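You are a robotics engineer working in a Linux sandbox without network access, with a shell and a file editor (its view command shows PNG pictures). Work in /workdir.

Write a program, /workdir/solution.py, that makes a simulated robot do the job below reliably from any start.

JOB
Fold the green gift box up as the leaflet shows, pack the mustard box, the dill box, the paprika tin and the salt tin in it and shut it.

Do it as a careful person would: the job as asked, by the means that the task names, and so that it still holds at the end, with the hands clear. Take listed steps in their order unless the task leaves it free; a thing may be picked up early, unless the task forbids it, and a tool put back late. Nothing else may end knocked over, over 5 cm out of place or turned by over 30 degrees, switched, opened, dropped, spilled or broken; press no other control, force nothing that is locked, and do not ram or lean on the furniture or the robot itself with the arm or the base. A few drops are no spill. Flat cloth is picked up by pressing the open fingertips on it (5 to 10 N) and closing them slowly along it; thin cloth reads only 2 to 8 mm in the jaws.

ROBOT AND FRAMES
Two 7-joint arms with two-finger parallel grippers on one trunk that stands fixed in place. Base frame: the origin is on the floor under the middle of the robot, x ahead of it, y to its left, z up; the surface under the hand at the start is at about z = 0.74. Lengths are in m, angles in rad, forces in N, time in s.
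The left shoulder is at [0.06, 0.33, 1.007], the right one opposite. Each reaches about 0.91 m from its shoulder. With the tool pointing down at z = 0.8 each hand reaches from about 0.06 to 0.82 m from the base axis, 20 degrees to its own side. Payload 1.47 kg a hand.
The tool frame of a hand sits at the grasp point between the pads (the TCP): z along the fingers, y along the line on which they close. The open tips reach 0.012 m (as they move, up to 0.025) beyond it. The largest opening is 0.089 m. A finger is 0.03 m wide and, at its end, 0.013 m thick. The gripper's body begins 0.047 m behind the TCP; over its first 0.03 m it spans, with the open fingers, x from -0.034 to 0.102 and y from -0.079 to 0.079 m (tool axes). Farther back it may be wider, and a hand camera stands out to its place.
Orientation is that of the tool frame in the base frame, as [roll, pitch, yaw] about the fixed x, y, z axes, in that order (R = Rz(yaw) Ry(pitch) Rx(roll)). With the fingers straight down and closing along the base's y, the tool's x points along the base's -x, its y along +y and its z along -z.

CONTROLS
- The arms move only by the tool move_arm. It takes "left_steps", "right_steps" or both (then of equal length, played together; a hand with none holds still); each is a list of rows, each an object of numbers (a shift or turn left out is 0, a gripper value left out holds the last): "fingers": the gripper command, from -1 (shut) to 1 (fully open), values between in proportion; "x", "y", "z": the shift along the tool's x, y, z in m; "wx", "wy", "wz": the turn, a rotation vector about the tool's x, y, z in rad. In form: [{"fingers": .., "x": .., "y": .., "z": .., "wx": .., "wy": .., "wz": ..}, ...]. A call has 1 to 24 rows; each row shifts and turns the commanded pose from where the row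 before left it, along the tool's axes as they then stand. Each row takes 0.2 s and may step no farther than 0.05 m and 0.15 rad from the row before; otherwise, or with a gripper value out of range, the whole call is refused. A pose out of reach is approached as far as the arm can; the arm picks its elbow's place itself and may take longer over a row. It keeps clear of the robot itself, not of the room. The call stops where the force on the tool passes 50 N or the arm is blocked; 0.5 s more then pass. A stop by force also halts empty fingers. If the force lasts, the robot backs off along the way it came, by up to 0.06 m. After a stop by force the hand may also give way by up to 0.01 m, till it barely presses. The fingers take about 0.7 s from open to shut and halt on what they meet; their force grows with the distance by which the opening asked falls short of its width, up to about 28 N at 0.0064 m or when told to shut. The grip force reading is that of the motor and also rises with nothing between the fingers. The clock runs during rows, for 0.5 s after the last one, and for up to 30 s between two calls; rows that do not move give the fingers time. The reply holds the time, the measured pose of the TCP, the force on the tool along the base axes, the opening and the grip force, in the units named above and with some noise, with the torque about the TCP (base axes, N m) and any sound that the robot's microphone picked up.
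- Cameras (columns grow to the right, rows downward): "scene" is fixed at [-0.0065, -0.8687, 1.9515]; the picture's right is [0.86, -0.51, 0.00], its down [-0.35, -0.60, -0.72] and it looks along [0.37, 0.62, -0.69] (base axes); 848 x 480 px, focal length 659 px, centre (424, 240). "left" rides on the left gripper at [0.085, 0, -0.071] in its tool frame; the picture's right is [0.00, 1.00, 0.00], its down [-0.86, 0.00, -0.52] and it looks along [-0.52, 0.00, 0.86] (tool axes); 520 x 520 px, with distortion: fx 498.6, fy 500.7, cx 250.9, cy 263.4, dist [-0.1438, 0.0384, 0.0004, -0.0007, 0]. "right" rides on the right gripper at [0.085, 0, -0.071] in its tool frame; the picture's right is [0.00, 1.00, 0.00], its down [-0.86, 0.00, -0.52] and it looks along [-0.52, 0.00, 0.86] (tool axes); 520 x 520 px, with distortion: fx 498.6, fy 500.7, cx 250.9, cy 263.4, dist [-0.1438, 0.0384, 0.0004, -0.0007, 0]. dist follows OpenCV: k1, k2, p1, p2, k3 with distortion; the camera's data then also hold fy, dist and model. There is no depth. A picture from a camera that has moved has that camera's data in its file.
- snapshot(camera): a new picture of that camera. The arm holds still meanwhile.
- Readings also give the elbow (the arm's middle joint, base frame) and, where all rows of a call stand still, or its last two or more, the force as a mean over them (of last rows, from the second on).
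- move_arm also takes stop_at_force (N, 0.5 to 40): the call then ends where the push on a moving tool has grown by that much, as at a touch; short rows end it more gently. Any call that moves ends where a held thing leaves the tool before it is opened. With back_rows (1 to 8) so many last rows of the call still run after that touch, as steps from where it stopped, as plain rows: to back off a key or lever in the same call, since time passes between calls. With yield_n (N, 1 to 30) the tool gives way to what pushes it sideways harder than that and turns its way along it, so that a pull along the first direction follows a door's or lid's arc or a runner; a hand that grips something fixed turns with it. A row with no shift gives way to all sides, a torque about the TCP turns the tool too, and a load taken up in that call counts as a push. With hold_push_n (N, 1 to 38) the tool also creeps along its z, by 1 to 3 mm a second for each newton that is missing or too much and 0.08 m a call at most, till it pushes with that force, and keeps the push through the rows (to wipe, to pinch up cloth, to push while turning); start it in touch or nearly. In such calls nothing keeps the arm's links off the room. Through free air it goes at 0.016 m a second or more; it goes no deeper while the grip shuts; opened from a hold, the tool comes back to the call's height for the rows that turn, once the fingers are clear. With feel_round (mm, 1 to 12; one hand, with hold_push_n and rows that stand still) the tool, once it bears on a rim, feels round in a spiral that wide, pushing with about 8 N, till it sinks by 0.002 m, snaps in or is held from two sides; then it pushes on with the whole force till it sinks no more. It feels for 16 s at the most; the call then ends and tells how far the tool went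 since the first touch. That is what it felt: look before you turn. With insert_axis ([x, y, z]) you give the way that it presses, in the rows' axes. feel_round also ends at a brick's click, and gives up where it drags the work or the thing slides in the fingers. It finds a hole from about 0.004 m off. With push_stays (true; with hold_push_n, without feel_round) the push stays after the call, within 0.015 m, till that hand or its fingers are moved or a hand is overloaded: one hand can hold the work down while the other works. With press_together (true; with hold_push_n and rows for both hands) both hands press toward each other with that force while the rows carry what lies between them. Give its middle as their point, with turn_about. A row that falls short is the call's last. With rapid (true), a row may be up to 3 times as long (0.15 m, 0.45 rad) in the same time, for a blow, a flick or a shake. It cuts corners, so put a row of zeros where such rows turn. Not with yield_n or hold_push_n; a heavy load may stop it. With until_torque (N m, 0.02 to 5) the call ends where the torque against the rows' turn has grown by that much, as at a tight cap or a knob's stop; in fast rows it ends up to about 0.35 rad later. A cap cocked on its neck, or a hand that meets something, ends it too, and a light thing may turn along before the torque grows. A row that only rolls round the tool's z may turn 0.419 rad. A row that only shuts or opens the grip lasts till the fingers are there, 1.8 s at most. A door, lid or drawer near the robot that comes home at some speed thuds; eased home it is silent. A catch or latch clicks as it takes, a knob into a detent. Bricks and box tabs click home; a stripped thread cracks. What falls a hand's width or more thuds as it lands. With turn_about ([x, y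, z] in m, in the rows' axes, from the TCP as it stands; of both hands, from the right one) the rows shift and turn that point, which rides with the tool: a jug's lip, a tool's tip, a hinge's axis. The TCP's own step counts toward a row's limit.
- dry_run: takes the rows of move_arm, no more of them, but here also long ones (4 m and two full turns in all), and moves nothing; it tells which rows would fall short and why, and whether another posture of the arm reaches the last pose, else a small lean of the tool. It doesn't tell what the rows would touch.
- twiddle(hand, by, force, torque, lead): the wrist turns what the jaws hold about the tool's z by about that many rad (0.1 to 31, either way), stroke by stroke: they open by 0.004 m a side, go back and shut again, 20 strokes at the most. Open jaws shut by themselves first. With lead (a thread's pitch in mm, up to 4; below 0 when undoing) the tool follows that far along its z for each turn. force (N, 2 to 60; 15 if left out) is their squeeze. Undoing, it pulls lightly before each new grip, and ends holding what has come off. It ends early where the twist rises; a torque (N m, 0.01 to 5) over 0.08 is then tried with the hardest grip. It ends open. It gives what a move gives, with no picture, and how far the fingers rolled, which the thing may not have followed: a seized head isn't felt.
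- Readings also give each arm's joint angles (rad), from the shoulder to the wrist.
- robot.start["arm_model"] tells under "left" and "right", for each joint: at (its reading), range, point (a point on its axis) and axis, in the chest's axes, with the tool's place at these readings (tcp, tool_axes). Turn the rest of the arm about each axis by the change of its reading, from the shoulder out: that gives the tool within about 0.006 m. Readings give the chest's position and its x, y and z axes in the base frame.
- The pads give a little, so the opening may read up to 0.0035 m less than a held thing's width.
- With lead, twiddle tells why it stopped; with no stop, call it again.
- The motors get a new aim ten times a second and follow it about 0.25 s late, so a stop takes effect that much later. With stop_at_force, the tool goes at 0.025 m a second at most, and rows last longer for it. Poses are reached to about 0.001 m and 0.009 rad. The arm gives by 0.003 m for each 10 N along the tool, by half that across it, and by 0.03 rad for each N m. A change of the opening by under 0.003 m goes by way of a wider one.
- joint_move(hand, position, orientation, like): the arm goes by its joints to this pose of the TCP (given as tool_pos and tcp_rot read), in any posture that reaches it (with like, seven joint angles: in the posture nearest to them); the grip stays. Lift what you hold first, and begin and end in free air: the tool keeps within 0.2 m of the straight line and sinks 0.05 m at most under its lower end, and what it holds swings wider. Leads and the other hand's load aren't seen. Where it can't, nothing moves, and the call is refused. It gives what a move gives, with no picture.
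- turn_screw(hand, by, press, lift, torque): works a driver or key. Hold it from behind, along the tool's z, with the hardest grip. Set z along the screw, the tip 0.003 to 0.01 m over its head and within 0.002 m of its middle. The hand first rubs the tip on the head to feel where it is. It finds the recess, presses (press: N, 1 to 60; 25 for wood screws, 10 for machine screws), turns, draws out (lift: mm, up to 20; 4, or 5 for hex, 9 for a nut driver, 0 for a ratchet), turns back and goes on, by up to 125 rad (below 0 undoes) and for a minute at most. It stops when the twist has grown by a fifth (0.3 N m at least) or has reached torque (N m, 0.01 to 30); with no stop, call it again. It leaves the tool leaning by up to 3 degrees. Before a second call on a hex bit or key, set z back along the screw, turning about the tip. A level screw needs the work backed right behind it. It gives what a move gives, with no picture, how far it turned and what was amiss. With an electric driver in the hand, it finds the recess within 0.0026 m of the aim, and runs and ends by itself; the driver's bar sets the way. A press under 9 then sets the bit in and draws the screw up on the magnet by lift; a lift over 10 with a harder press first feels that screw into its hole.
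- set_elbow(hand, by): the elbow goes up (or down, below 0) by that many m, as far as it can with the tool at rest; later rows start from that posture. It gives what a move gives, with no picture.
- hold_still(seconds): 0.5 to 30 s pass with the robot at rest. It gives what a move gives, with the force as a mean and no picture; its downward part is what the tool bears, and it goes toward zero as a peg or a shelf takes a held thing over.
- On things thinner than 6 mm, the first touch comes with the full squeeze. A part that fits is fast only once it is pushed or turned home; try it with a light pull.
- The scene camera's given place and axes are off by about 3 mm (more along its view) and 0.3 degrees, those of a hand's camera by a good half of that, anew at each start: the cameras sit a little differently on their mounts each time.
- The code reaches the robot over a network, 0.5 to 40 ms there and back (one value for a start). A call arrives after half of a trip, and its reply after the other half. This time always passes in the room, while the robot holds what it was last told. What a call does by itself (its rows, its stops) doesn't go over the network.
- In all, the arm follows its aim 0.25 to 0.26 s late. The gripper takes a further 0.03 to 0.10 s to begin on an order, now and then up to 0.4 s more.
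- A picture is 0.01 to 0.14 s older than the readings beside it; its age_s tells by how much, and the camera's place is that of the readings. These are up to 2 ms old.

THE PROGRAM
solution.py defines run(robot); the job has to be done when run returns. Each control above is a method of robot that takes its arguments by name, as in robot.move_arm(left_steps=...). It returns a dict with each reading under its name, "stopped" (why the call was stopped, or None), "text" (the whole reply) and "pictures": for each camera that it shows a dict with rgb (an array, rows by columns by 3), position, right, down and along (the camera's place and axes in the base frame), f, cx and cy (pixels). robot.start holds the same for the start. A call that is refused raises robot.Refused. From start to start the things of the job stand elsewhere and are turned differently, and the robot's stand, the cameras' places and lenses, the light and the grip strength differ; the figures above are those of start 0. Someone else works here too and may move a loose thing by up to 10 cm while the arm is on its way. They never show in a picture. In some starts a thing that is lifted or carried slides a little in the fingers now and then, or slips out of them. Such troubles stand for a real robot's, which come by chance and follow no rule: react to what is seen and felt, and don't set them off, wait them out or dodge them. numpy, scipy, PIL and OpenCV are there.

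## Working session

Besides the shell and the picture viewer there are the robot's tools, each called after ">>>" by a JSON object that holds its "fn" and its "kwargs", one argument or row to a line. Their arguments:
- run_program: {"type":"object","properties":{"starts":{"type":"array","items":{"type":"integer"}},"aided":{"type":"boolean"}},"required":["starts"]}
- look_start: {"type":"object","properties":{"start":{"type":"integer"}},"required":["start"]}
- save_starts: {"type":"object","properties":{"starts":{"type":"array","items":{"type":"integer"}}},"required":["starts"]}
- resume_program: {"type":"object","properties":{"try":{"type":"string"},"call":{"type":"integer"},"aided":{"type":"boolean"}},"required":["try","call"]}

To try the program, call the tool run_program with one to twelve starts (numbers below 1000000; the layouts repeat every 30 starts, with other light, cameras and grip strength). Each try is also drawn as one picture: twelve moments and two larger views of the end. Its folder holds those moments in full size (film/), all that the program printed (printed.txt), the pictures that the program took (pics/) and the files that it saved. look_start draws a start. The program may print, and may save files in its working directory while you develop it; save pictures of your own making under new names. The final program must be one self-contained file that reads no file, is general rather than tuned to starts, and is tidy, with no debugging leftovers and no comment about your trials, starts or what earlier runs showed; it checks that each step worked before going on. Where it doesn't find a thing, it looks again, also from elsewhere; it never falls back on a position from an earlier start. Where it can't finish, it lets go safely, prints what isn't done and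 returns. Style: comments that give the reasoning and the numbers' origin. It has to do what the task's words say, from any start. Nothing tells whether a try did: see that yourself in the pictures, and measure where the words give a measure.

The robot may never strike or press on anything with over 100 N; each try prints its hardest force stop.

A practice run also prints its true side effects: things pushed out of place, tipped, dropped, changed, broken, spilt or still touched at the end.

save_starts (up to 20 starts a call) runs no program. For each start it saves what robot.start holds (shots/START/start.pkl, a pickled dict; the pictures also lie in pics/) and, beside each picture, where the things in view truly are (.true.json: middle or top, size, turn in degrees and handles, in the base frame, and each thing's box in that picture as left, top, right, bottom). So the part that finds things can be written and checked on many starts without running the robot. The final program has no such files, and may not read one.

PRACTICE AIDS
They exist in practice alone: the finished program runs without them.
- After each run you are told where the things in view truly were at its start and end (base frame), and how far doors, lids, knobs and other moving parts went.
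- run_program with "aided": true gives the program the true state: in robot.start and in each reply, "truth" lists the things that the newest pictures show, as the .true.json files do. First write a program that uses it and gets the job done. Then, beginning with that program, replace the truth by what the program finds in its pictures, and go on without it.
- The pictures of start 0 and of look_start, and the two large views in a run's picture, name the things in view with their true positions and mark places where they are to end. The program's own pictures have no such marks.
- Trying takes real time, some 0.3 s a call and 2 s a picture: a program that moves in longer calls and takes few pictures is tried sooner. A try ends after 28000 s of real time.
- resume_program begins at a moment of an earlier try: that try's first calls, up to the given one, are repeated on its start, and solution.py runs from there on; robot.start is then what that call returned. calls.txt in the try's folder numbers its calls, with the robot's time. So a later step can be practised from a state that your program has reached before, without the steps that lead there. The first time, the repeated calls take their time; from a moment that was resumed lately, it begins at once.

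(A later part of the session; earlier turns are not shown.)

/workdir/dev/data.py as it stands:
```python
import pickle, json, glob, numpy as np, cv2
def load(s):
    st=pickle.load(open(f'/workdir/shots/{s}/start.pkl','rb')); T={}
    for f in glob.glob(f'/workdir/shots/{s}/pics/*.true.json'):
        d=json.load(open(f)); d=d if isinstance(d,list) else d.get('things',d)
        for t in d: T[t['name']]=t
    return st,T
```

View /workdir/runs/034_start0/film.png

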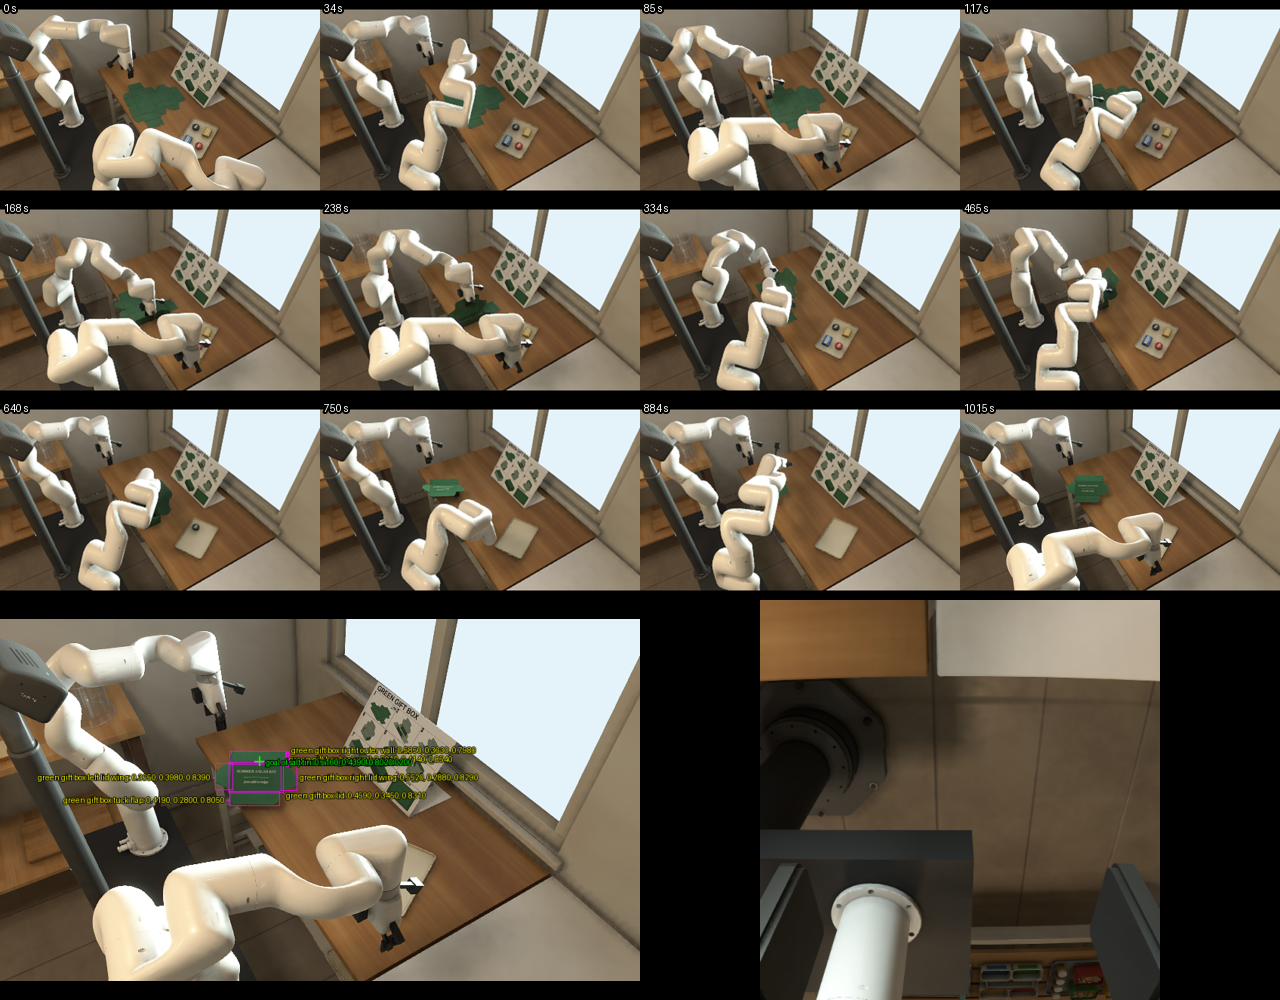

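```bash
cd /workdir/runs && for s in 2 5 29 16; do echo == $s; awk '/STEP bend/,/STEP shut/' 034_start$s/log.txt | sed 's/[mdps]@[-0-9,/]* *//g' | cut -c1-110 | grep "fold_wing\|:163[03]\|:1629\|leave\|SURVEY\|FAIL\|STOP" | head -24; done
```

```text
== 2
301 t659 move<grip:1629 r 74,98,114 F 0,0,1 o3 H1 box 1,0,0,0 
302 t662 move<act:1630 r 76,56,129 F -1,0,-1 o3 H1 box 3,0,0,0 l=-0
305 t673 move<fold_wing:1632 l -63,53,128 F -1,-2,-1 o9 H-0 box 3,0,0,0 llw=165
306 t674 move<fold_wing:1632 l -63,55,128 F 0,-1,1 o6 H0 box 3,0,0,0 llw=172
307 t675 move<grip:1633 r 76,56,129 F 1,1,0 o38 H-1 box 3,0,0,0 l=-1
311 t684 move<fold_wing:1635 r 62,51,129 F 0,2,-1 o12 H-0 box 3,-1,-1,0 rlw=164
312 t685 move<fold_wing:1635 r 62,53,129 F 0,0,3 o7 H-0 box 3,-1,-1,0 rlw=172
313 t687 move<leave_lid:1636 l -62,40,129 F 0,0,0 o89 H3 box 3,-1,-1,0 llw=103
326 t719 move<leave_lid:1650 r 62,24,122 F 0,-1,0 o89 H0 box 2,-1,-1,0 rlw=104 l=8
SURVEY 532,132,-92 box 2,-4,1,0 llw=105(103) rlw=105(104) tf=60(60) l=10(8) cpu1.4
== 5
357 t765 move<grip:1629 r 74,98,113 F 0,1,0 o3 H1 box 0,1,0,0 l=-39
358 t768 move<act:1630 r 75,56,128 F -1,0,0 o3 H-1 box 1,0,1,1 l=-1
361 t779 move<fold_wing:1632 l -63,52,128 F -1,0,0 o10 H1 box 2,0,1,1 llw=165
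362 t780 move<fold_wing:1632 l -63,55,128 F -1,-1,0 o6 H-0 box 2,1,0,1 llw=172
363 t781 move<grip:1633 r 76,56,129 F 0,0,0 o38 H-0 box 2,0,1,0 
367 t790 move<fold_wing:1635 r 63,53,129 F -2,1,0 o10 H-0 box 3,-1,0,1 rlw=167
368 t792 move<fold_wing:1635 r 62,55,129 F -1,-1,0 o7 H-1 box 3,0,0,0 rlw=172
369 t793 move<leave_lid:1636 l -63,39,128 F 0,0,0 o89 H1 box 3,1,0,0 llw=103
382 t824 move<leave_lid:1650 r 63,25,122 F 1,0,1 o89 H-0 box 2,2,0,0 l=7 rlw=104
SURVEY 527,123,-89 box 0,-4,0,0 llw=105(103) rlw=105(104) tf=60(61) l=10(7) cpu1.4
== 29
290 t630 move<grip:1629 r 75,97,114 F -1,-1,0 o3 H-0 box 1,1,0,0 rlw=-0
291 t633 move<act:1630 r 76,57,129 F 0,1,0 o3 H-0 box 3,2,-1,0 l=-2
294 t645 move<fold_wing:1632 l -63,52,128 F 0,-1,0 o11 H0 box 4,1,0,0 llw=162 rlw=1
295 t646 move<fold_wing:1632 l -63,54,128 F -1,0,0 o6 H-1 box 4,1,0,0 llw=172
296 t647 move<grip:1633 r 77,57,129 F -1,0,-1 o38 H0 box 4,0,0,0 
300 t656 move<fold_wing:1635 r 63,52,128 F -1,1,-1 o11 H0 box 4,-1,0,0 rlw=164
301 t656 move<fold_wing:1635 r 63,55,128 F 1,-1,0 o7 H-0 box 4,0,0,0 rlw=172
302 t658 move<leave_lid:1636 l -62,39,129 F 1,-1,0 o89 H0 box 4,1,0,0 llw=103
315 t690 move<leave_lid:1650 r 62,24,123 F 0,-1,0 o89 H-0 box 1,1,-2,0 l=7 rlw=104
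SURVEY 559,139,-90 box 1,-2,-1,0 llw=105(103) rlw=104(104) tf=60(60) l=7(7) cpu0.9
== 16
302 t651 move<grip:1629 r 76,96,115 F -1,-1,2 o3 H-1 box 0,-1,0,0 
303 t653 move<act:1630 r 76,56,129 F 0,1,0 o3 H-0 box -1,0,0,0 l=-1
306 t664 move<fold_wing:1632 l -71,54,129 F -13,-1,2 o16 H2 box 15,-3,5,0 llw=37 rlw=6
307 t665 move<fold_wing:1632 l -71,55,129 F -13,-2,4 o16 H2 box 14,-2,4,0 
308 t667 move<grip:1633 r 84,60,129 F 9,1,1 o38 H-0 box 20,-7,6,0 llw=12 l=-3 rlw=2
312 t675 move<fold_wing:1635 r 76,55,126 F 18,-2,1 o12 H1 box -14,-30,-6,0 llw=29 l=-9 rlw=-1
313 t676 move<fold_wing:1635 r 75,59,128 F 15,-2,2 o0 H0 box -5,-26,0,0 llw=22 l=-12 rlw=18
314 t678 move<leave_lid:1636 l -60,39,128 F 0,2,-2 o86 H1 box 21,-72,29,3 llw=-62 l=-10 rlw=40
327 t709 move<leave_lid:1650 r 62,25,124 F 0,0,0 o89 H-0 box -78,31,-67,0 
SURVEY 516,213,-157 box 1,1,0,0 llw=104(?) rlw=104(14) tf=5(1) l=114(-17) cpu1.1
SURVEY 488,133,-91 box 0,-3,0,0 l=-17(-17) cpu0.6
346 t748 move<grip:1629 r 74,73,126 F -1,-1,2 o3 H1 box 0,-2,0,0 rlw=1
347 t750 move<act:1630 r 75,57,128 F 0,1,4 o3 H0 box 1,1,0,0 l=-1
350 t761 move<fold_wing:1632 l -66,54,129 F -4,2,1 o12 H3 box 3,-1,2,0 llw=-17
351 t762 move<fold_wing:1632 l -66,56,129 F -3,0,0 o8 H5 box 2,-1,1,0 llw=-13
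352 t764 move<grip:1633 r 78,57,128 F 0,0,0 o38 H2 box 5,1,1,0 llw=-6 rlw=9
356 t772 move<fold_wing:1635 r 62,51,130 F -1,0,1 o9 H1 box 5,-1,-1,0 llw=-3 rlw=170
357 t773 move<fold_wing:1635 r 63,54,130 F 1,-1,2 o7 H1 box 5,0,0,0 rlw=172
358 t774 move<leave_lid:1636 l -72,41,132 F -11,0,6 o89 H4 box 8,1,0,0 llw=6
371 t805 move<leave_lid:1650 r 61,23,123 F 0,1,0 o89 H1 box 1,1,-1,0 l=7 rlw=104
SURVEY 496,132,-93 box 0,-7,1,0 llw=109(-9) rlw=104(104) tf=60(60) l=10(7) cpu1.5
379 t823 move<grip:1629 r 73,47,129 F 0,1,2 o5 H-1 box -2,1,0,0 l=6 rlw=172
380 t824 move<act:1630 r 76,57,130 F -2,-1,3 o5 H-0 box 0,3,-1,0 l=-2
384 t838 move<fold_wing:1632 l -63,52,129 F 0,-2,0 o11 H4 box -3,20,-9,0 llw=145 l=0
```

```bash
cd /workdir/runs && for s in 2 5 29; do echo == $s; awk '/STEP shut/,/END/' 034_start$s/log.txt | sed 's/[mdps]@[-0-9,/]* *//g' | cut -c1-110 | grep -v "travel\|snap\|reach"; done; grep -h "touch<act\|grip:14\|heard" 034_start*/log.txt | grep -B1 heard | grep -v "heard\|--" | wc -l; grep -h "heard" -A1 034_start*/log.txt | grep -v "heard\|--" | cut -c1-120
```

```text
== 2
STEP shut the lid call 330 cpu54
334 t733 move<act:1695 r -6,72,41 F 1,-1,0 o0 H1 box 2,-4,1,0 
337 t743 move<act:1700 l 1,-30,77 F -1,-2,5 o46 H-0 box 1,-2,1,0 rlw=103 l=71 tf=105
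   TEXT stopped in row 1 (left hand): the held thing left the tool; the commanded pose is now the measured one
   STOP stopped in row 1 (left hand): the held thing left the tool; the commanded pose is now the measured o
338 t744 move<act:1700 l 1,-32,76 F 0,-1,2 o44 H-0 box 1,-1,1,0 l=74 tf=102
339 t745 move<act:1700 l 1,-31,76 F -2,-3,5 o44 H0 box 1,-1,1,0 
340 t746 move<act:1701 l 0,-48,71 F -1,-1,3 o89 H1 box 1,-2,1,0 l=81 tf=98
341 t748 touch<act:1702 l 0,-49,62 F 0,-1,3 o89 H-0 box 1,-2,1,0 l=91 tf=89
342 t749 move<withdraw:1704 l 0,-50,139 F 0,0,0 o89 H1 box 1,-2,1,0 
343 t750 move<act:1705 r 27,94,76 F -1,0,0 o0 H-0 box 1,-2,1,0 
SURVEY 531,131,-91 box 0,-1,0,0 l=90(91) tf=89(89) llw=103(103) rlw=103(?) cpu1.1
END cpu56
== 5
STEP shut the lid call 386 cpu56
390 t838 move<act:1695 r -6,71,39 F 0,0,-1 o0 H-1 box 0,-4,0,0 
393 t848 move<act:1700 l 0,-30,78 F 0,-3,5 o45 H-1 box 0,-1,0,0 l=70 tf=106
394 t849 move<act:1700 l 1,-31,76 F 0,-3,6 o45 H-0 box 0,0,0,0 l=74 tf=101
395 t850 move<act:1701 l 0,-47,71 F 0,1,5 o89 H1 box 1,-3,0,0 l=80 tf=98
396 t852 touch<act:1702 l 0,-49,61 F 0,1,3 o89 H-0 box 1,-3,0,0 l=91 tf=88
397 t853 move<withdraw:1704 l 0,-50,139 F 0,1,0 o89 H0 box 1,-3,0,0 
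398 t854 move<act:1705 r 26,96,76 F 0,0,0 o0 H-0 box 1,-3,0,0 
SURVEY 525,122,-89 box 0,-1,0,0 l=95(91) tf=89(88) llw=103(103) rlw=103(?) cpu1.5
END cpu58
== 29
STEP shut the lid call 319 cpu49
323 t705 move<act:1695 r 24,71,40 F 0,1,0 o0 H-0 box 1,-2,-1,0 
326 t715 move<act:1700 l 31,-45,97 F -1,-1,2 o45 H0 box 1,-2,-1,0 l=61 tf=76
327 t717 move<act:1700 l 30,-39,89 F 0,-2,3 o42 H1 box 1,-2,-1,0 l=67 tf=80
328 t719 move<act:1701 l 30,-47,71 F -1,0,4 o89 H0 box 2,-5,-1,0 l=80 tf=60
329 t721 touch<act:1702 l 30,-46,66 F -2,2,8 o90 H-1 box 2,-5,-1,0 l=84 tf=50
330 t722 move<withdraw:1704 l 29,-50,140 F 0,0,0 o89 H-1 box 1,-11,-2,0 l=45 tf=52
331 t723 move<act:1705 r 56,95,74 F 1,0,0 o0 H1 box 1,-11,-2,0 
SURVEY 548,138,-92 box 0,0,0,0 l=46(45) tf=55(52) llw=61(103) rlw=103(103) cpu1.7
VISION-ERR None {('wing', -1): 102.8}
339 t744 move<act:1695 r -7,72,40 F 0,1,1 o0 H0 box 0,-1,0,0 
342 t752 move<act:1700 l 0,-31,76 F -1,-4,5 o44 H0 box 0,1,0,0 l=74 tf=100
343 t753 move<act:1701 l 0,-49,71 F -1,1,3 o89 H-0 box 0,-3,1,0 l=80 tf=97
344 t755 touch<act:1702 l 0,-50,61 F -1,1,3 o89 H-0 box 0,-3,1,0 l=91 tf=89
345 t756 move<withdraw:1704 l 0,-51,140 F -1,0,0 o89 H-0 box 0,-3,1,0 
346 t757 move<act:1705 r 24,95,76 F 0,0,-1 o0 H-0 box 0,-3,1,0 
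SURVEY 549,140,-90 box 2,-4,-1,0 l=96(91) tf=91(89) llw=103(103) rlw=103(?) cpu1.1
END cpu53
12
198 t462 touch<act:1429 r 95,-22,30 F 11,-9,19 o10 H23 box 1,-2,0,0 rwt=80 riw=101
234 t534 touch<act:1429 l -98,-19,22 F -1,-2,7 o10 H22 box -1,0,0,0 lwt=81 liw=99
183 t409 touch<act:1429 r 96,-18,24 F 6,-3,7 o9 H22 box 1,0,0,0 rwt=82 riw=99
219 t481 touch<act:1429 l -97,-23,29 F -2,-3,-1 o10 H22 box -2,-1,0,0 lwt=80 liw=101
182 t417 move<grip:1428 r 96,-23,28 F 4,0,0 o10 H22 box 1,1,1,0 rwt=80
219 t493 touch<act:1429 l -97,-20,25 F -1,-5,14 o10 H21 box -1,0,0,0 lwt=80 liw=100
181 t410 touch<act:1429 r 96,-20,27 F 6,-5,13 o10 H21 box 1,-1,0,0 rwt=80 riw=100
220 t486 move<grip:1428 l -97,-24,32 F -3,1,-1 o10 H20 box -1,1,-1,0 lwt=80 liw=100
189 t431 touch<act:1435 r 92,-22,64 F 2,-2,10 o0 H23 box 0,0,1,0 riw=99 rwt=81
246 t538 touch<act:1429 l -96,-21,20 F -1,0,5 o10 H22 box 0,-1,0,0 lwt=80 liw=100
200 t444 touch<act:1429 r 94,-21,21 F -2,0,5 o10 H22 box -1,-1,0,0 rwt=81 riw=100
284 t599 touch<act:1429 l -96,-20,21 F -2,0,7 o9 H22 box 0,0,0,0 lwt=82 liw=99
```

```bash
cd /workdir/runs && awk '/STEP roll the right/,/END/' 034_start20/log.txt | cut -c1-110 | grep -v "snap\|travel\|reach\|TEXT" | head -48; for s in 16 5 0 3 2 29; do echo $s $(grep -c "touch<act:1429" 034_start$s/log.txt) $(grep -c "touch<act:1435" 034_start$s/log.txt); done
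```

```text
STEP roll the right side wall over the ears call 171 cpu36
174 t393 move<follow:1421 r 99,-22,84 F 2,0,1 o57 H21 box 1,-1,0,0 rfe=90 row=90 rwt=26 riw=12 rbe=90
175 t395 move<follow:1421 r 77,-23,56 F 1,-1,0 o63 H21 box 1,-1,0,0 rwt=76 riw=10
176 t398 move<follow:1421 r 76,-22,39 F -1,-1,2 o52 H21 box 1,-1,0,0 rwt=99 riw=15
177 t399 move<follow:1421 r 83,-22,29 F -2,1,1 o41 H22 box 1,-1,0,0 riw=39
178 t404 wait<roll:1421 r 83,-22,29 F -2,-1,1 o41 H22 box 1,-1,0,0 
179 t406 move<follow:1421 r 90,-22,24 F -5,0,0 o23 H21 box 1,-1,0,0 row=89 rwt=98 riw=63
180 t407 move<follow:1427 r 94,-24,28 F -4,-1,-4 o16 H22 box 2,-2,0,0 rwt=79 riw=90
181 t408 move<grip:1428 r 96,-22,30 F 0,-1,-6 o12 H24 box 2,0,0,0 rwt=70 riw=106
182 t410 touch<act:1429 r 96,-19,26 F 6,-5,11 o12 H21 box 2,0,0,0 row=90 rwt=69 riw=108
183 t412 move<grip:1430 r 96,-20,26 F 0,0,0 o16 H23 box 2,0,0,0 rwt=70
184 t413 move<follow:1427 r 95,-22,29 F 2,-1,0 o13 H23 box 2,0,0,0 row=90 rwt=72 riw=102
185 t414 move<grip:1428 r 95,-22,29 F 3,1,0 o13 H23 box 2,0,0,0 riw=104
186 t416 touch<act:1429 r 95,-21,24 F 6,-3,16 o14 H22 box 2,0,0,0 row=90 rwt=70 riw=105
187 t418 move<grip:1430 r 96,-21,24 F 0,1,0 o16 H22 box 2,0,0,0 
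188 t419 move<grip:1431 r 96,-21,26 F 0,0,0 o50 H24 box 2,0,0,0 
189 t420 move<withdraw:1432 r 94,-23,85 F 0,0,0 o50 H24 box 2,0,0,0 
192 t424 touch<act:1435 r 94,-22,66 F 1,0,1 o0 H22 box 2,0,0,0 
193 t425 move<withdraw:1436 r 94,-23,135 F 0,1,-1 o0 H23 box 2,0,0,0 
SURVEY 532,140,-90 box 0,-2,0,0 row=89(?) riw=98(105) l=-42(-37) cpu1.0
198 t436 move<follow:1421 r 78,-22,54 F 0,0,0 o62 H22 box 0,-2,0,0 
199 t438 move<follow:1421 r 77,-22,39 F 0,0,0 o51 H23 box 0,-2,0,0 
200 t440 move<follow:1421 r 82,-22,28 F 0,-1,0 o40 H22 box 0,-2,0,0 
201 t444 wait<roll:1421 r 82,-22,27 F 0,-1,0 o40 H23 box 0,-2,0,0 
202 t446 move<follow:1421 r 93,-22,24 F 0,0,0 o21 H21 box 0,-2,0,0 
203 t448 move<follow:1427 r 94,-22,32 F -2,2,-1 o12 H22 box 0,-2,0,0 
204 t448 move<grip:1428 r 94,-23,32 F -2,-1,0 o12 H23 box 0,-2,0,0 
205 t451 touch<act:1429 r 94,-20,25 F 0,-2,10 o11 H22 box 0,-2,0,0 riw=107
206 t452 move<grip:1430 r 94,-20,25 F 0,1,1 o16 H23 box 0,-2,0,0 
207 t454 move<follow:1427 r 95,-23,28 F -1,0,0 o12 H22 box 0,-2,0,0 
208 t455 move<grip:1428 r 94,-23,28 F -2,-1,0 o11 H22 box 0,-2,0,0 
209 t457 touch<act:1429 r 94,-20,22 F 2,-2,10 o11 H23 box 0,-2,0,0 
210 t458 move<grip:1430 r 94,-20,22 F 1,0,0 o15 H24 box 0,-2,0,0 
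211 t459 move<grip:1431 r 94,-20,23 F -1,0,-1 o50 H22 box 0,-2,0,0 
212 t460 move<withdraw:1432 r 95,-23,86 F 1,0,0 o50 H23 box 0,-2,0,0 
215 t465 touch<act:1435 r 94,-22,66 F 1,-1,1 o0 H23 box -1,-2,0,0 
216 t466 move<withdraw:1436 r 94,-22,135 F 0,0,-1 o0 H23 box -1,-2,0,0 
SURVEY 531,142,-90 box 1,-1,0,0 row=88(?) riw=98(108) l=-39(-37) cpu0.6
221 t476 move<follow:1421 r 77,-22,55 F 0,1,0 o62 H22 box 1,-1,0,0 
222 t479 move<follow:1421 r 77,-22,38 F 0,-1,0 o50 H23 box 1,-1,0,0 
223 t480 move<follow:1421 r 83,-22,28 F 1,0,0 o40 H24 box 1,-1,0,0 
224 t485 wait<roll:1421 r 83,-22,28 F 0,-1,0 o40 H22 box 1,-1,0,0 
225 t487 move<follow:1421 r 93,-21,24 F 0,1,0 o21 H22 box 1,-1,0,0 
226 t488 move<follow:1427 r 95,-22,32 F 1,0,0 o12 H23 box 1,-1,0,0 
227 t489 move<grip:1428 r 96,-22,32 F 2,-2,0 o11 H23 box 1,-1,0,0 
228 t491 touch<act:1429 r 96,-20,24 F 4,-2,11 o11 H22 box 1,-1,0,0 
229 t492 move<grip:1430 r 96,-20,24 F 1,0,0 o16 H23 box 1,-1,0,0 riw=108
230 t494 move<follow:1427 r 95,-23,30 F 2,-1,0 o12 H23 box 1,-1,0,0 
16 2 0
5 8 3
0 2 0
3 5 2
2 3 0
29 3 0
```

```bash
cd /workdir/runs && awk '/STEP raise/,/END/' 034_start1/log.txt | cut -c1-220 | grep -v "snap" | tail -22; grep -B4 -A3 "STOP.*limit" 034_start3/log.txt | cut -c1-200 | grep -v TEXT
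```

```text
31 t87 touch<find_edge:1208 r -25,-141,-5 F 0,0,0 o0 H34 box 1,0,0,0 
32 t88 move<find_edge:1208 r -24,-141,0 F 0,0,1 o0 H34 box 1,0,0,0 
33 t90 push<find_edge:1208 r -25,-132,0 F -1,-1,1 o0 H34 box 1,0,0,0 
34 t91 push<find_edge:1208 r -25,-132,0 F -1,-13,2 o0 H34 box 1,0,0,0 
35 t93 push<lift_edge:1209 r -24,-131,11 F -1,-10,-2 o0 H33 box 2,1,0,0 fw=10
36 t94 push<lift_edge:1209 r -24,-125,28 F 2,-12,2 o0 H34 box 2,1,0,0 fw=27
37 t95 move<act:1210 r -25,-134,26 F 0,1,0 o0 H33 box 2,1,0,0 fw=7
38 t96 move<act:1212 r -25,-137,2 F 0,2,0 o0 H33 box 2,1,0,0 
39 t98 push<act:1213 r -25,-132,1 F 1,0,-1 o0 H34 box 2,1,0,0 
40 t99 push<act:1214 r -25,-131,2 F 0,-8,1 o0 H34 box 2,1,0,0 
41 t100 push<lift_edge:1215 r -25,-128,17 F 2,-13,2 o0 H34 box 2,1,0,0 fw=21
42 t102 push<lift_edge:1215 r -25,-117,34 F 4,-14,6 o0 H33 box 2,1,0,0 fw=41
   TEXT right hand out of reach, approached as far as the arm can: row 3 (row 3: the arm would meet the other arm; short by 0.003 m and 0.0 rad)
43 t103 move<act:1216 r -27,-98,38 F -1,-4,2 o0 H34 box 2,1,0,0 fw=65
FAILED the right hand was sent out of its reach
   TEXT right hand out of reach, approached as far as the arm can: row 1 (row 1: the arm would meet the other arm; short by 0.033 m and 0.0 rad)
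44 t103 move<withdraw:0 r -27,-97,38 F -1,-4,2 o0 H33 box 2,1,0,0 
FAILED the right hand was sent out of its reach
   TEXT right hand out of reach, approached as far as the arm can: row 1 (row 1: the arm would meet the other arm; short by 0.033 m and 0.0 rad)
45 t104 move<withdraw:0 r -27,-97,38 F 0,-4,2 o0 H33 box 2,1,0,0 
FAILED the right hand was sent out of its reach
END cpu25
VISION-ERR the right hand cannot get to [ 417.  344. 1146.] {'lid': 6.8}
374 t826 move<travel:1761 l 6,-59,97 F -5,-4,15 o49 H0 box 29,4,1,95 m@21,-6,39/94 d@97,-4,40/94 p@98,-23,29/94 s@44,-28,28/92 l=36
   STOP stopped in row 3 (left hand): the force on the tool passed its limit at 81 N (the readings are from 
375 t827 move<reach:1761 l 15,-53,79 F -1,-1,6 o49 H1 box 34,24,-1,91 m@24,10,37/91 d@98,11,37/89 p@99,-9,27/90 s@59,-79,9/180 l=45 tf=-16
FAILED the left hand was stopped in row 3 (left hand): the force on the tool passed its limit at 81 N (the readings are from after the stop); the commanded pose is now the measured one
376 t829 move<grip:0 l 15,-54,86 F 0,-1,3 o76 H1 box 35,37,-1,90 m@25,23,36/89 d@99,23,36/89 p@102,4,26/89 l=29
```

View /workdir/runs/034_start1/film.png

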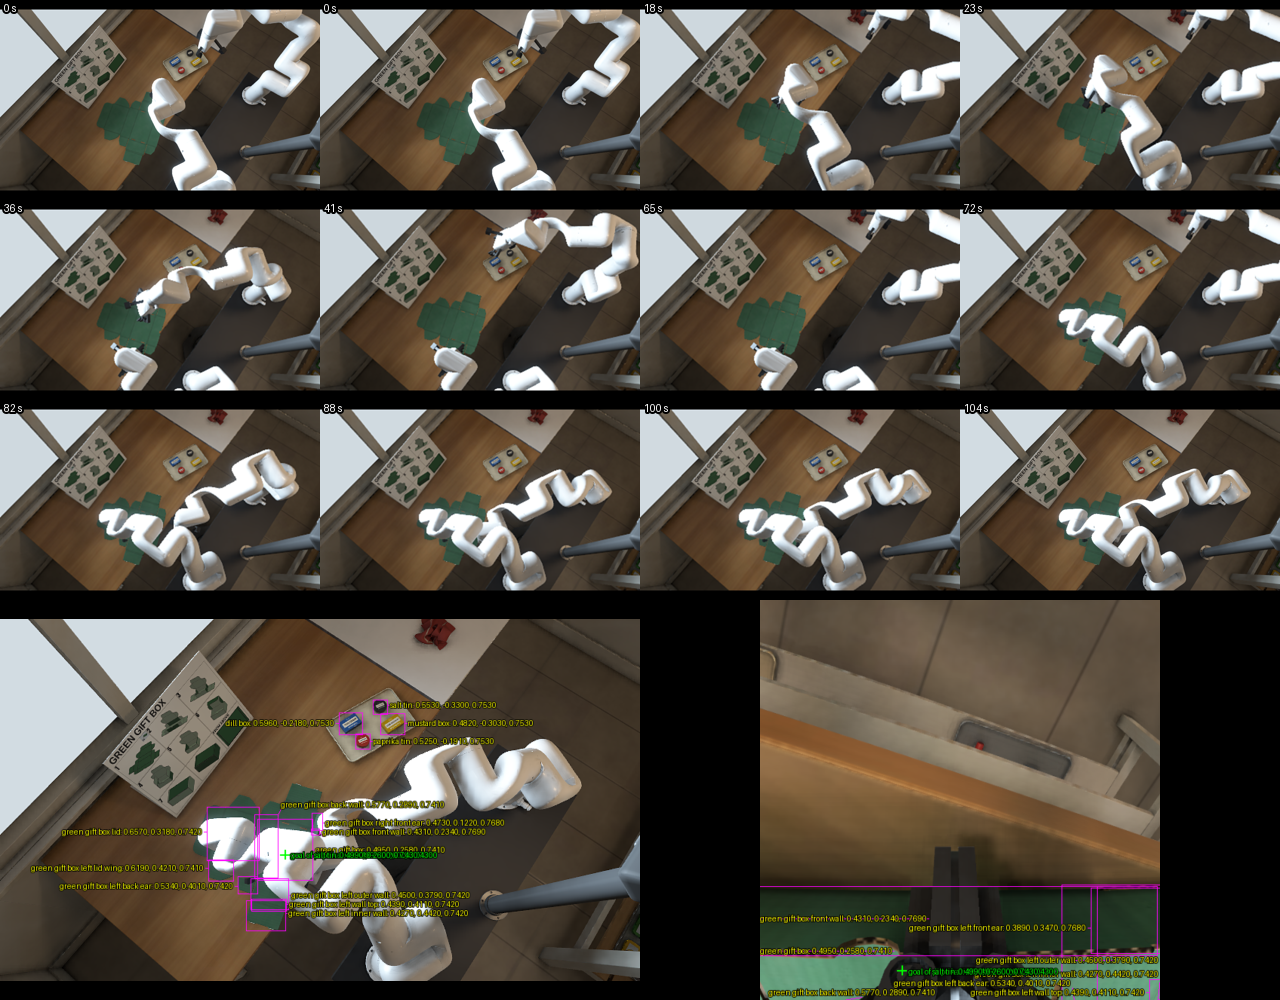

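```bash
cd /workdir && cat dev/plan.py dev/pl.sh; grep "hold_down" runs/034_start1/log.txt | cut -c1-100; tail -5 runs/034_start1/calls.txt | cut -c1-300
```

```text
# runs the whole job on a kinematic stand-in (no vision, no physics): reach, collisions, number of carries
import sys,glob,json,time; sys.path.insert(0,'/workdir/dev')
import numpy as np
from fake import Fake
import v0
from data import load
import os
SMOKE=os.environ.get('SMOKE')
if SMOKE: os.makedirs('/tmp/smoke',exist_ok=True); os.chdir('/tmp/smoke'); os.system('rm -f /tmp/smoke/*')
def test(start,move=None,verbose=False):
    S={}
    for f in ['/workdir/solution.py'] if SMOKE else sorted(glob.glob('/workdir/src/[a-h]_*.py')): exec(compile(open(f).read(),f,'exec'),S)
    st,T=load(start); b,_=v0.true_box(T); f=Fake(S,start); f.hands=5
    Scene,Arms,Box=S['Scene'],S['Arms'],S['Box']; out=[]
    sp={n:np.array([1000*T[n]['centre'][0],1000*T[n]['centre'][1],T[n]['yaw']]) for n in S['SPICES']}
    if move is not None: b=Box(b.x+move[0],b.y+move[1],b.yaw)
    if not SMOKE: Scene.picture=lambda s,c: type('P',(),{'middle':lambda s,z:np.zeros(3)})()
    S['box_moved']=lambda *a: False
    S['search_box']=lambda *a: Box(b.x,b.y,b.yaw)
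    S['calibrated']=lambda p,c,box:(box,{})
    S['table_edge']=lambda p: json.load(open('/workdir/dev/edges.json'))[str(start)]
    S['measure_box']=lambda p,box,c: box
    names={id(v):k for k,v in S['SPICES'].items()}
    S['search_spice']=lambda p,spice,*a: sp[names[id(spice)]]
    S['search_tray']=lambda p,m: np.r_[m,sp['dill box'][2]-3]
    g=Arms.grip
    def grip(s,h,o):
        g(s,h,o); c=sys._getframe(1); s.clicks+=1
        return c.f_locals['self'].spice.width if c.f_code.co_name=='take' else 3
    Arms.grip=grip
    le=S['RaiseFront'].lift_edge
    def lift(s,*a):
        fo=Arms.force; Arms.force=lambda s_,h: -20*a[0].inwards*(sys._getframe(1).f_code.co_name=='lift_edge'); le(s,*a); Arms.force=fo
    S['RaiseFront'].lift_edge=lift
    Arms.touch_=Arms.touch; Arms.touch=lambda s,*a: s.touch_(*a) or True
    bp=S['best_place']
    def best_place(scene,steps):
        t=time.time(); r=bp(scene,steps); out.append('%s@%.0f,%.0f,%.0f[%.0fs]'%(type(steps[0]).__name__[:6]+('%+d'%steps[0].side),r.x-scene.edge,r.y,r.yaw,time.time()-t)); return r
    S['best_place']=best_place
    pl=S['RaiseFront'].plan
    def plan(s):
        t=time.time(); r=pl(s)
        if r is None: out.append('drag'); return r
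        z=-r[3].R[:,2]@s.box.R; tip=s.box.from_base(r[3].p+r[3].R[:,2]*24.5)
        out.append('%s a%.0f>%.0f c%d H(%.0f,%.0f) az%.0f l%.0f c%d[%.0fs]'%('lr'[r[0]>0],r[1].crease[0],r[2].crease[0],r[1].camera,tip[0],tip[1],np.degrees(np.arctan2(z[1],z[0])),np.degrees(np.arccos(z[2])),np.sign(r[3].R[:,0]@(z*[1,1,0]@s.box.R.T)),time.time()-t)); return r
    S['RaiseFront'].plan=plan
    pp=S['Pack'].plan
    def pplan(s):
        r=pp(s); out.append('%s%d/g%.0f'%(s.spice_name[0],r[1],s.gap(r[0]))); return r
    S['Pack'].plan=pplan
    sa=S['ShutLid'].act
    def sact(s): out.append('shut%d'%s.along); sa(s)
    S['ShutLid'].act=sact
    F=S['Failed']
    def init(s,m): Exception.__init__(s,m); ('come out' in m) or out.append('!!'+m)
    if not SMOKE: F.__init__=init
    S['print']=lambda m: out.append('' if 'folded, packed' in m else m[:90])
    t=time.time(); S['run'](f)
    print(start,'t%.0f cpu%.0f'%(f.r['t'],time.time()-t),' '.join(out),flush=True)
if __name__=='__main__':
    for a in sys.argv[1:]: test(int(a))
#!/bin/bash
# pl.sh STARTS... : kinematic dry run, two at a time
cd /workdir; export OMP_NUM_THREADS=1
echo "$@" | tr ' ' '\n' | xargs -P2 -I{} sh -c 'python dev/plan.py {} > /tmp/plan_{}.txt 2>&1'
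for s in "$@"; do grep -v J7 /tmp/plan_$s.txt | tail -${TAIL:-400} | cut -c1-420 | awk '/HANDS|UNREACH|jump/{n[$1 $2]++; if(n[$1 $2]>2) next} {print}' | tail -7; done
25 t72 push<hold_down:1204 l -41,21,10 F -1,0,34 o0 H0 box 1,0,0,0 
41 100.2 s move_arm
42 101.5 s move_arm
43 102.6 s move_arm
44 103.3 s move_arm
45 104.1 s move_arm
```

```bash
cd /workdir; ls; ls dev | head -80; cp -r src dev/src_034; wc -l src/*
```

```text
dev
pics
runs
shots
solution.py
src
start0
comp.py
d_steps_old.py
data.py
e1.py
e2.py
e3.py
e4.py
e5.py
e6.py
e7.py
ed.py
edges.json
edges.py
fake.py
fk.py
grid.py
hand.py
kp.py
lay.py
lg.sh
lib0.py
lib1.py
m.png
mk.sh
mkres.py
model.txt
mont.py
o1.txt
o2.txt
ortho.png
ortho.py
ortho_raw.png
pl.sh
plan.py
planA.py
res.py
sheet.py
sheet0.png
sheet12.png
sheet18.png
sheet24.png
sheet6.png
smoke_exp.py
src_026
src_029
src_031
src_033
src_pre_scene
src_vis1
sum.sh
t_all.py
t_dark.py
t_lid.py
t_lid2.py
t_salt.py
top.py
v0.py
vv.py
x1.py
x2.py
x3.py
x4.py
x5.py
x6.py
x7.py
x_sab.py
z_dev_old.py
  178 src/a_geometry.py
  305 src/b_arms.py
  298 src/c_vision.py
  178 src/d_scene.py
  747 src/e_steps.py
  103 src/f_job.py
    2 src/y_fixed.py
  124 src/z_dev.py
 1935 total
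```

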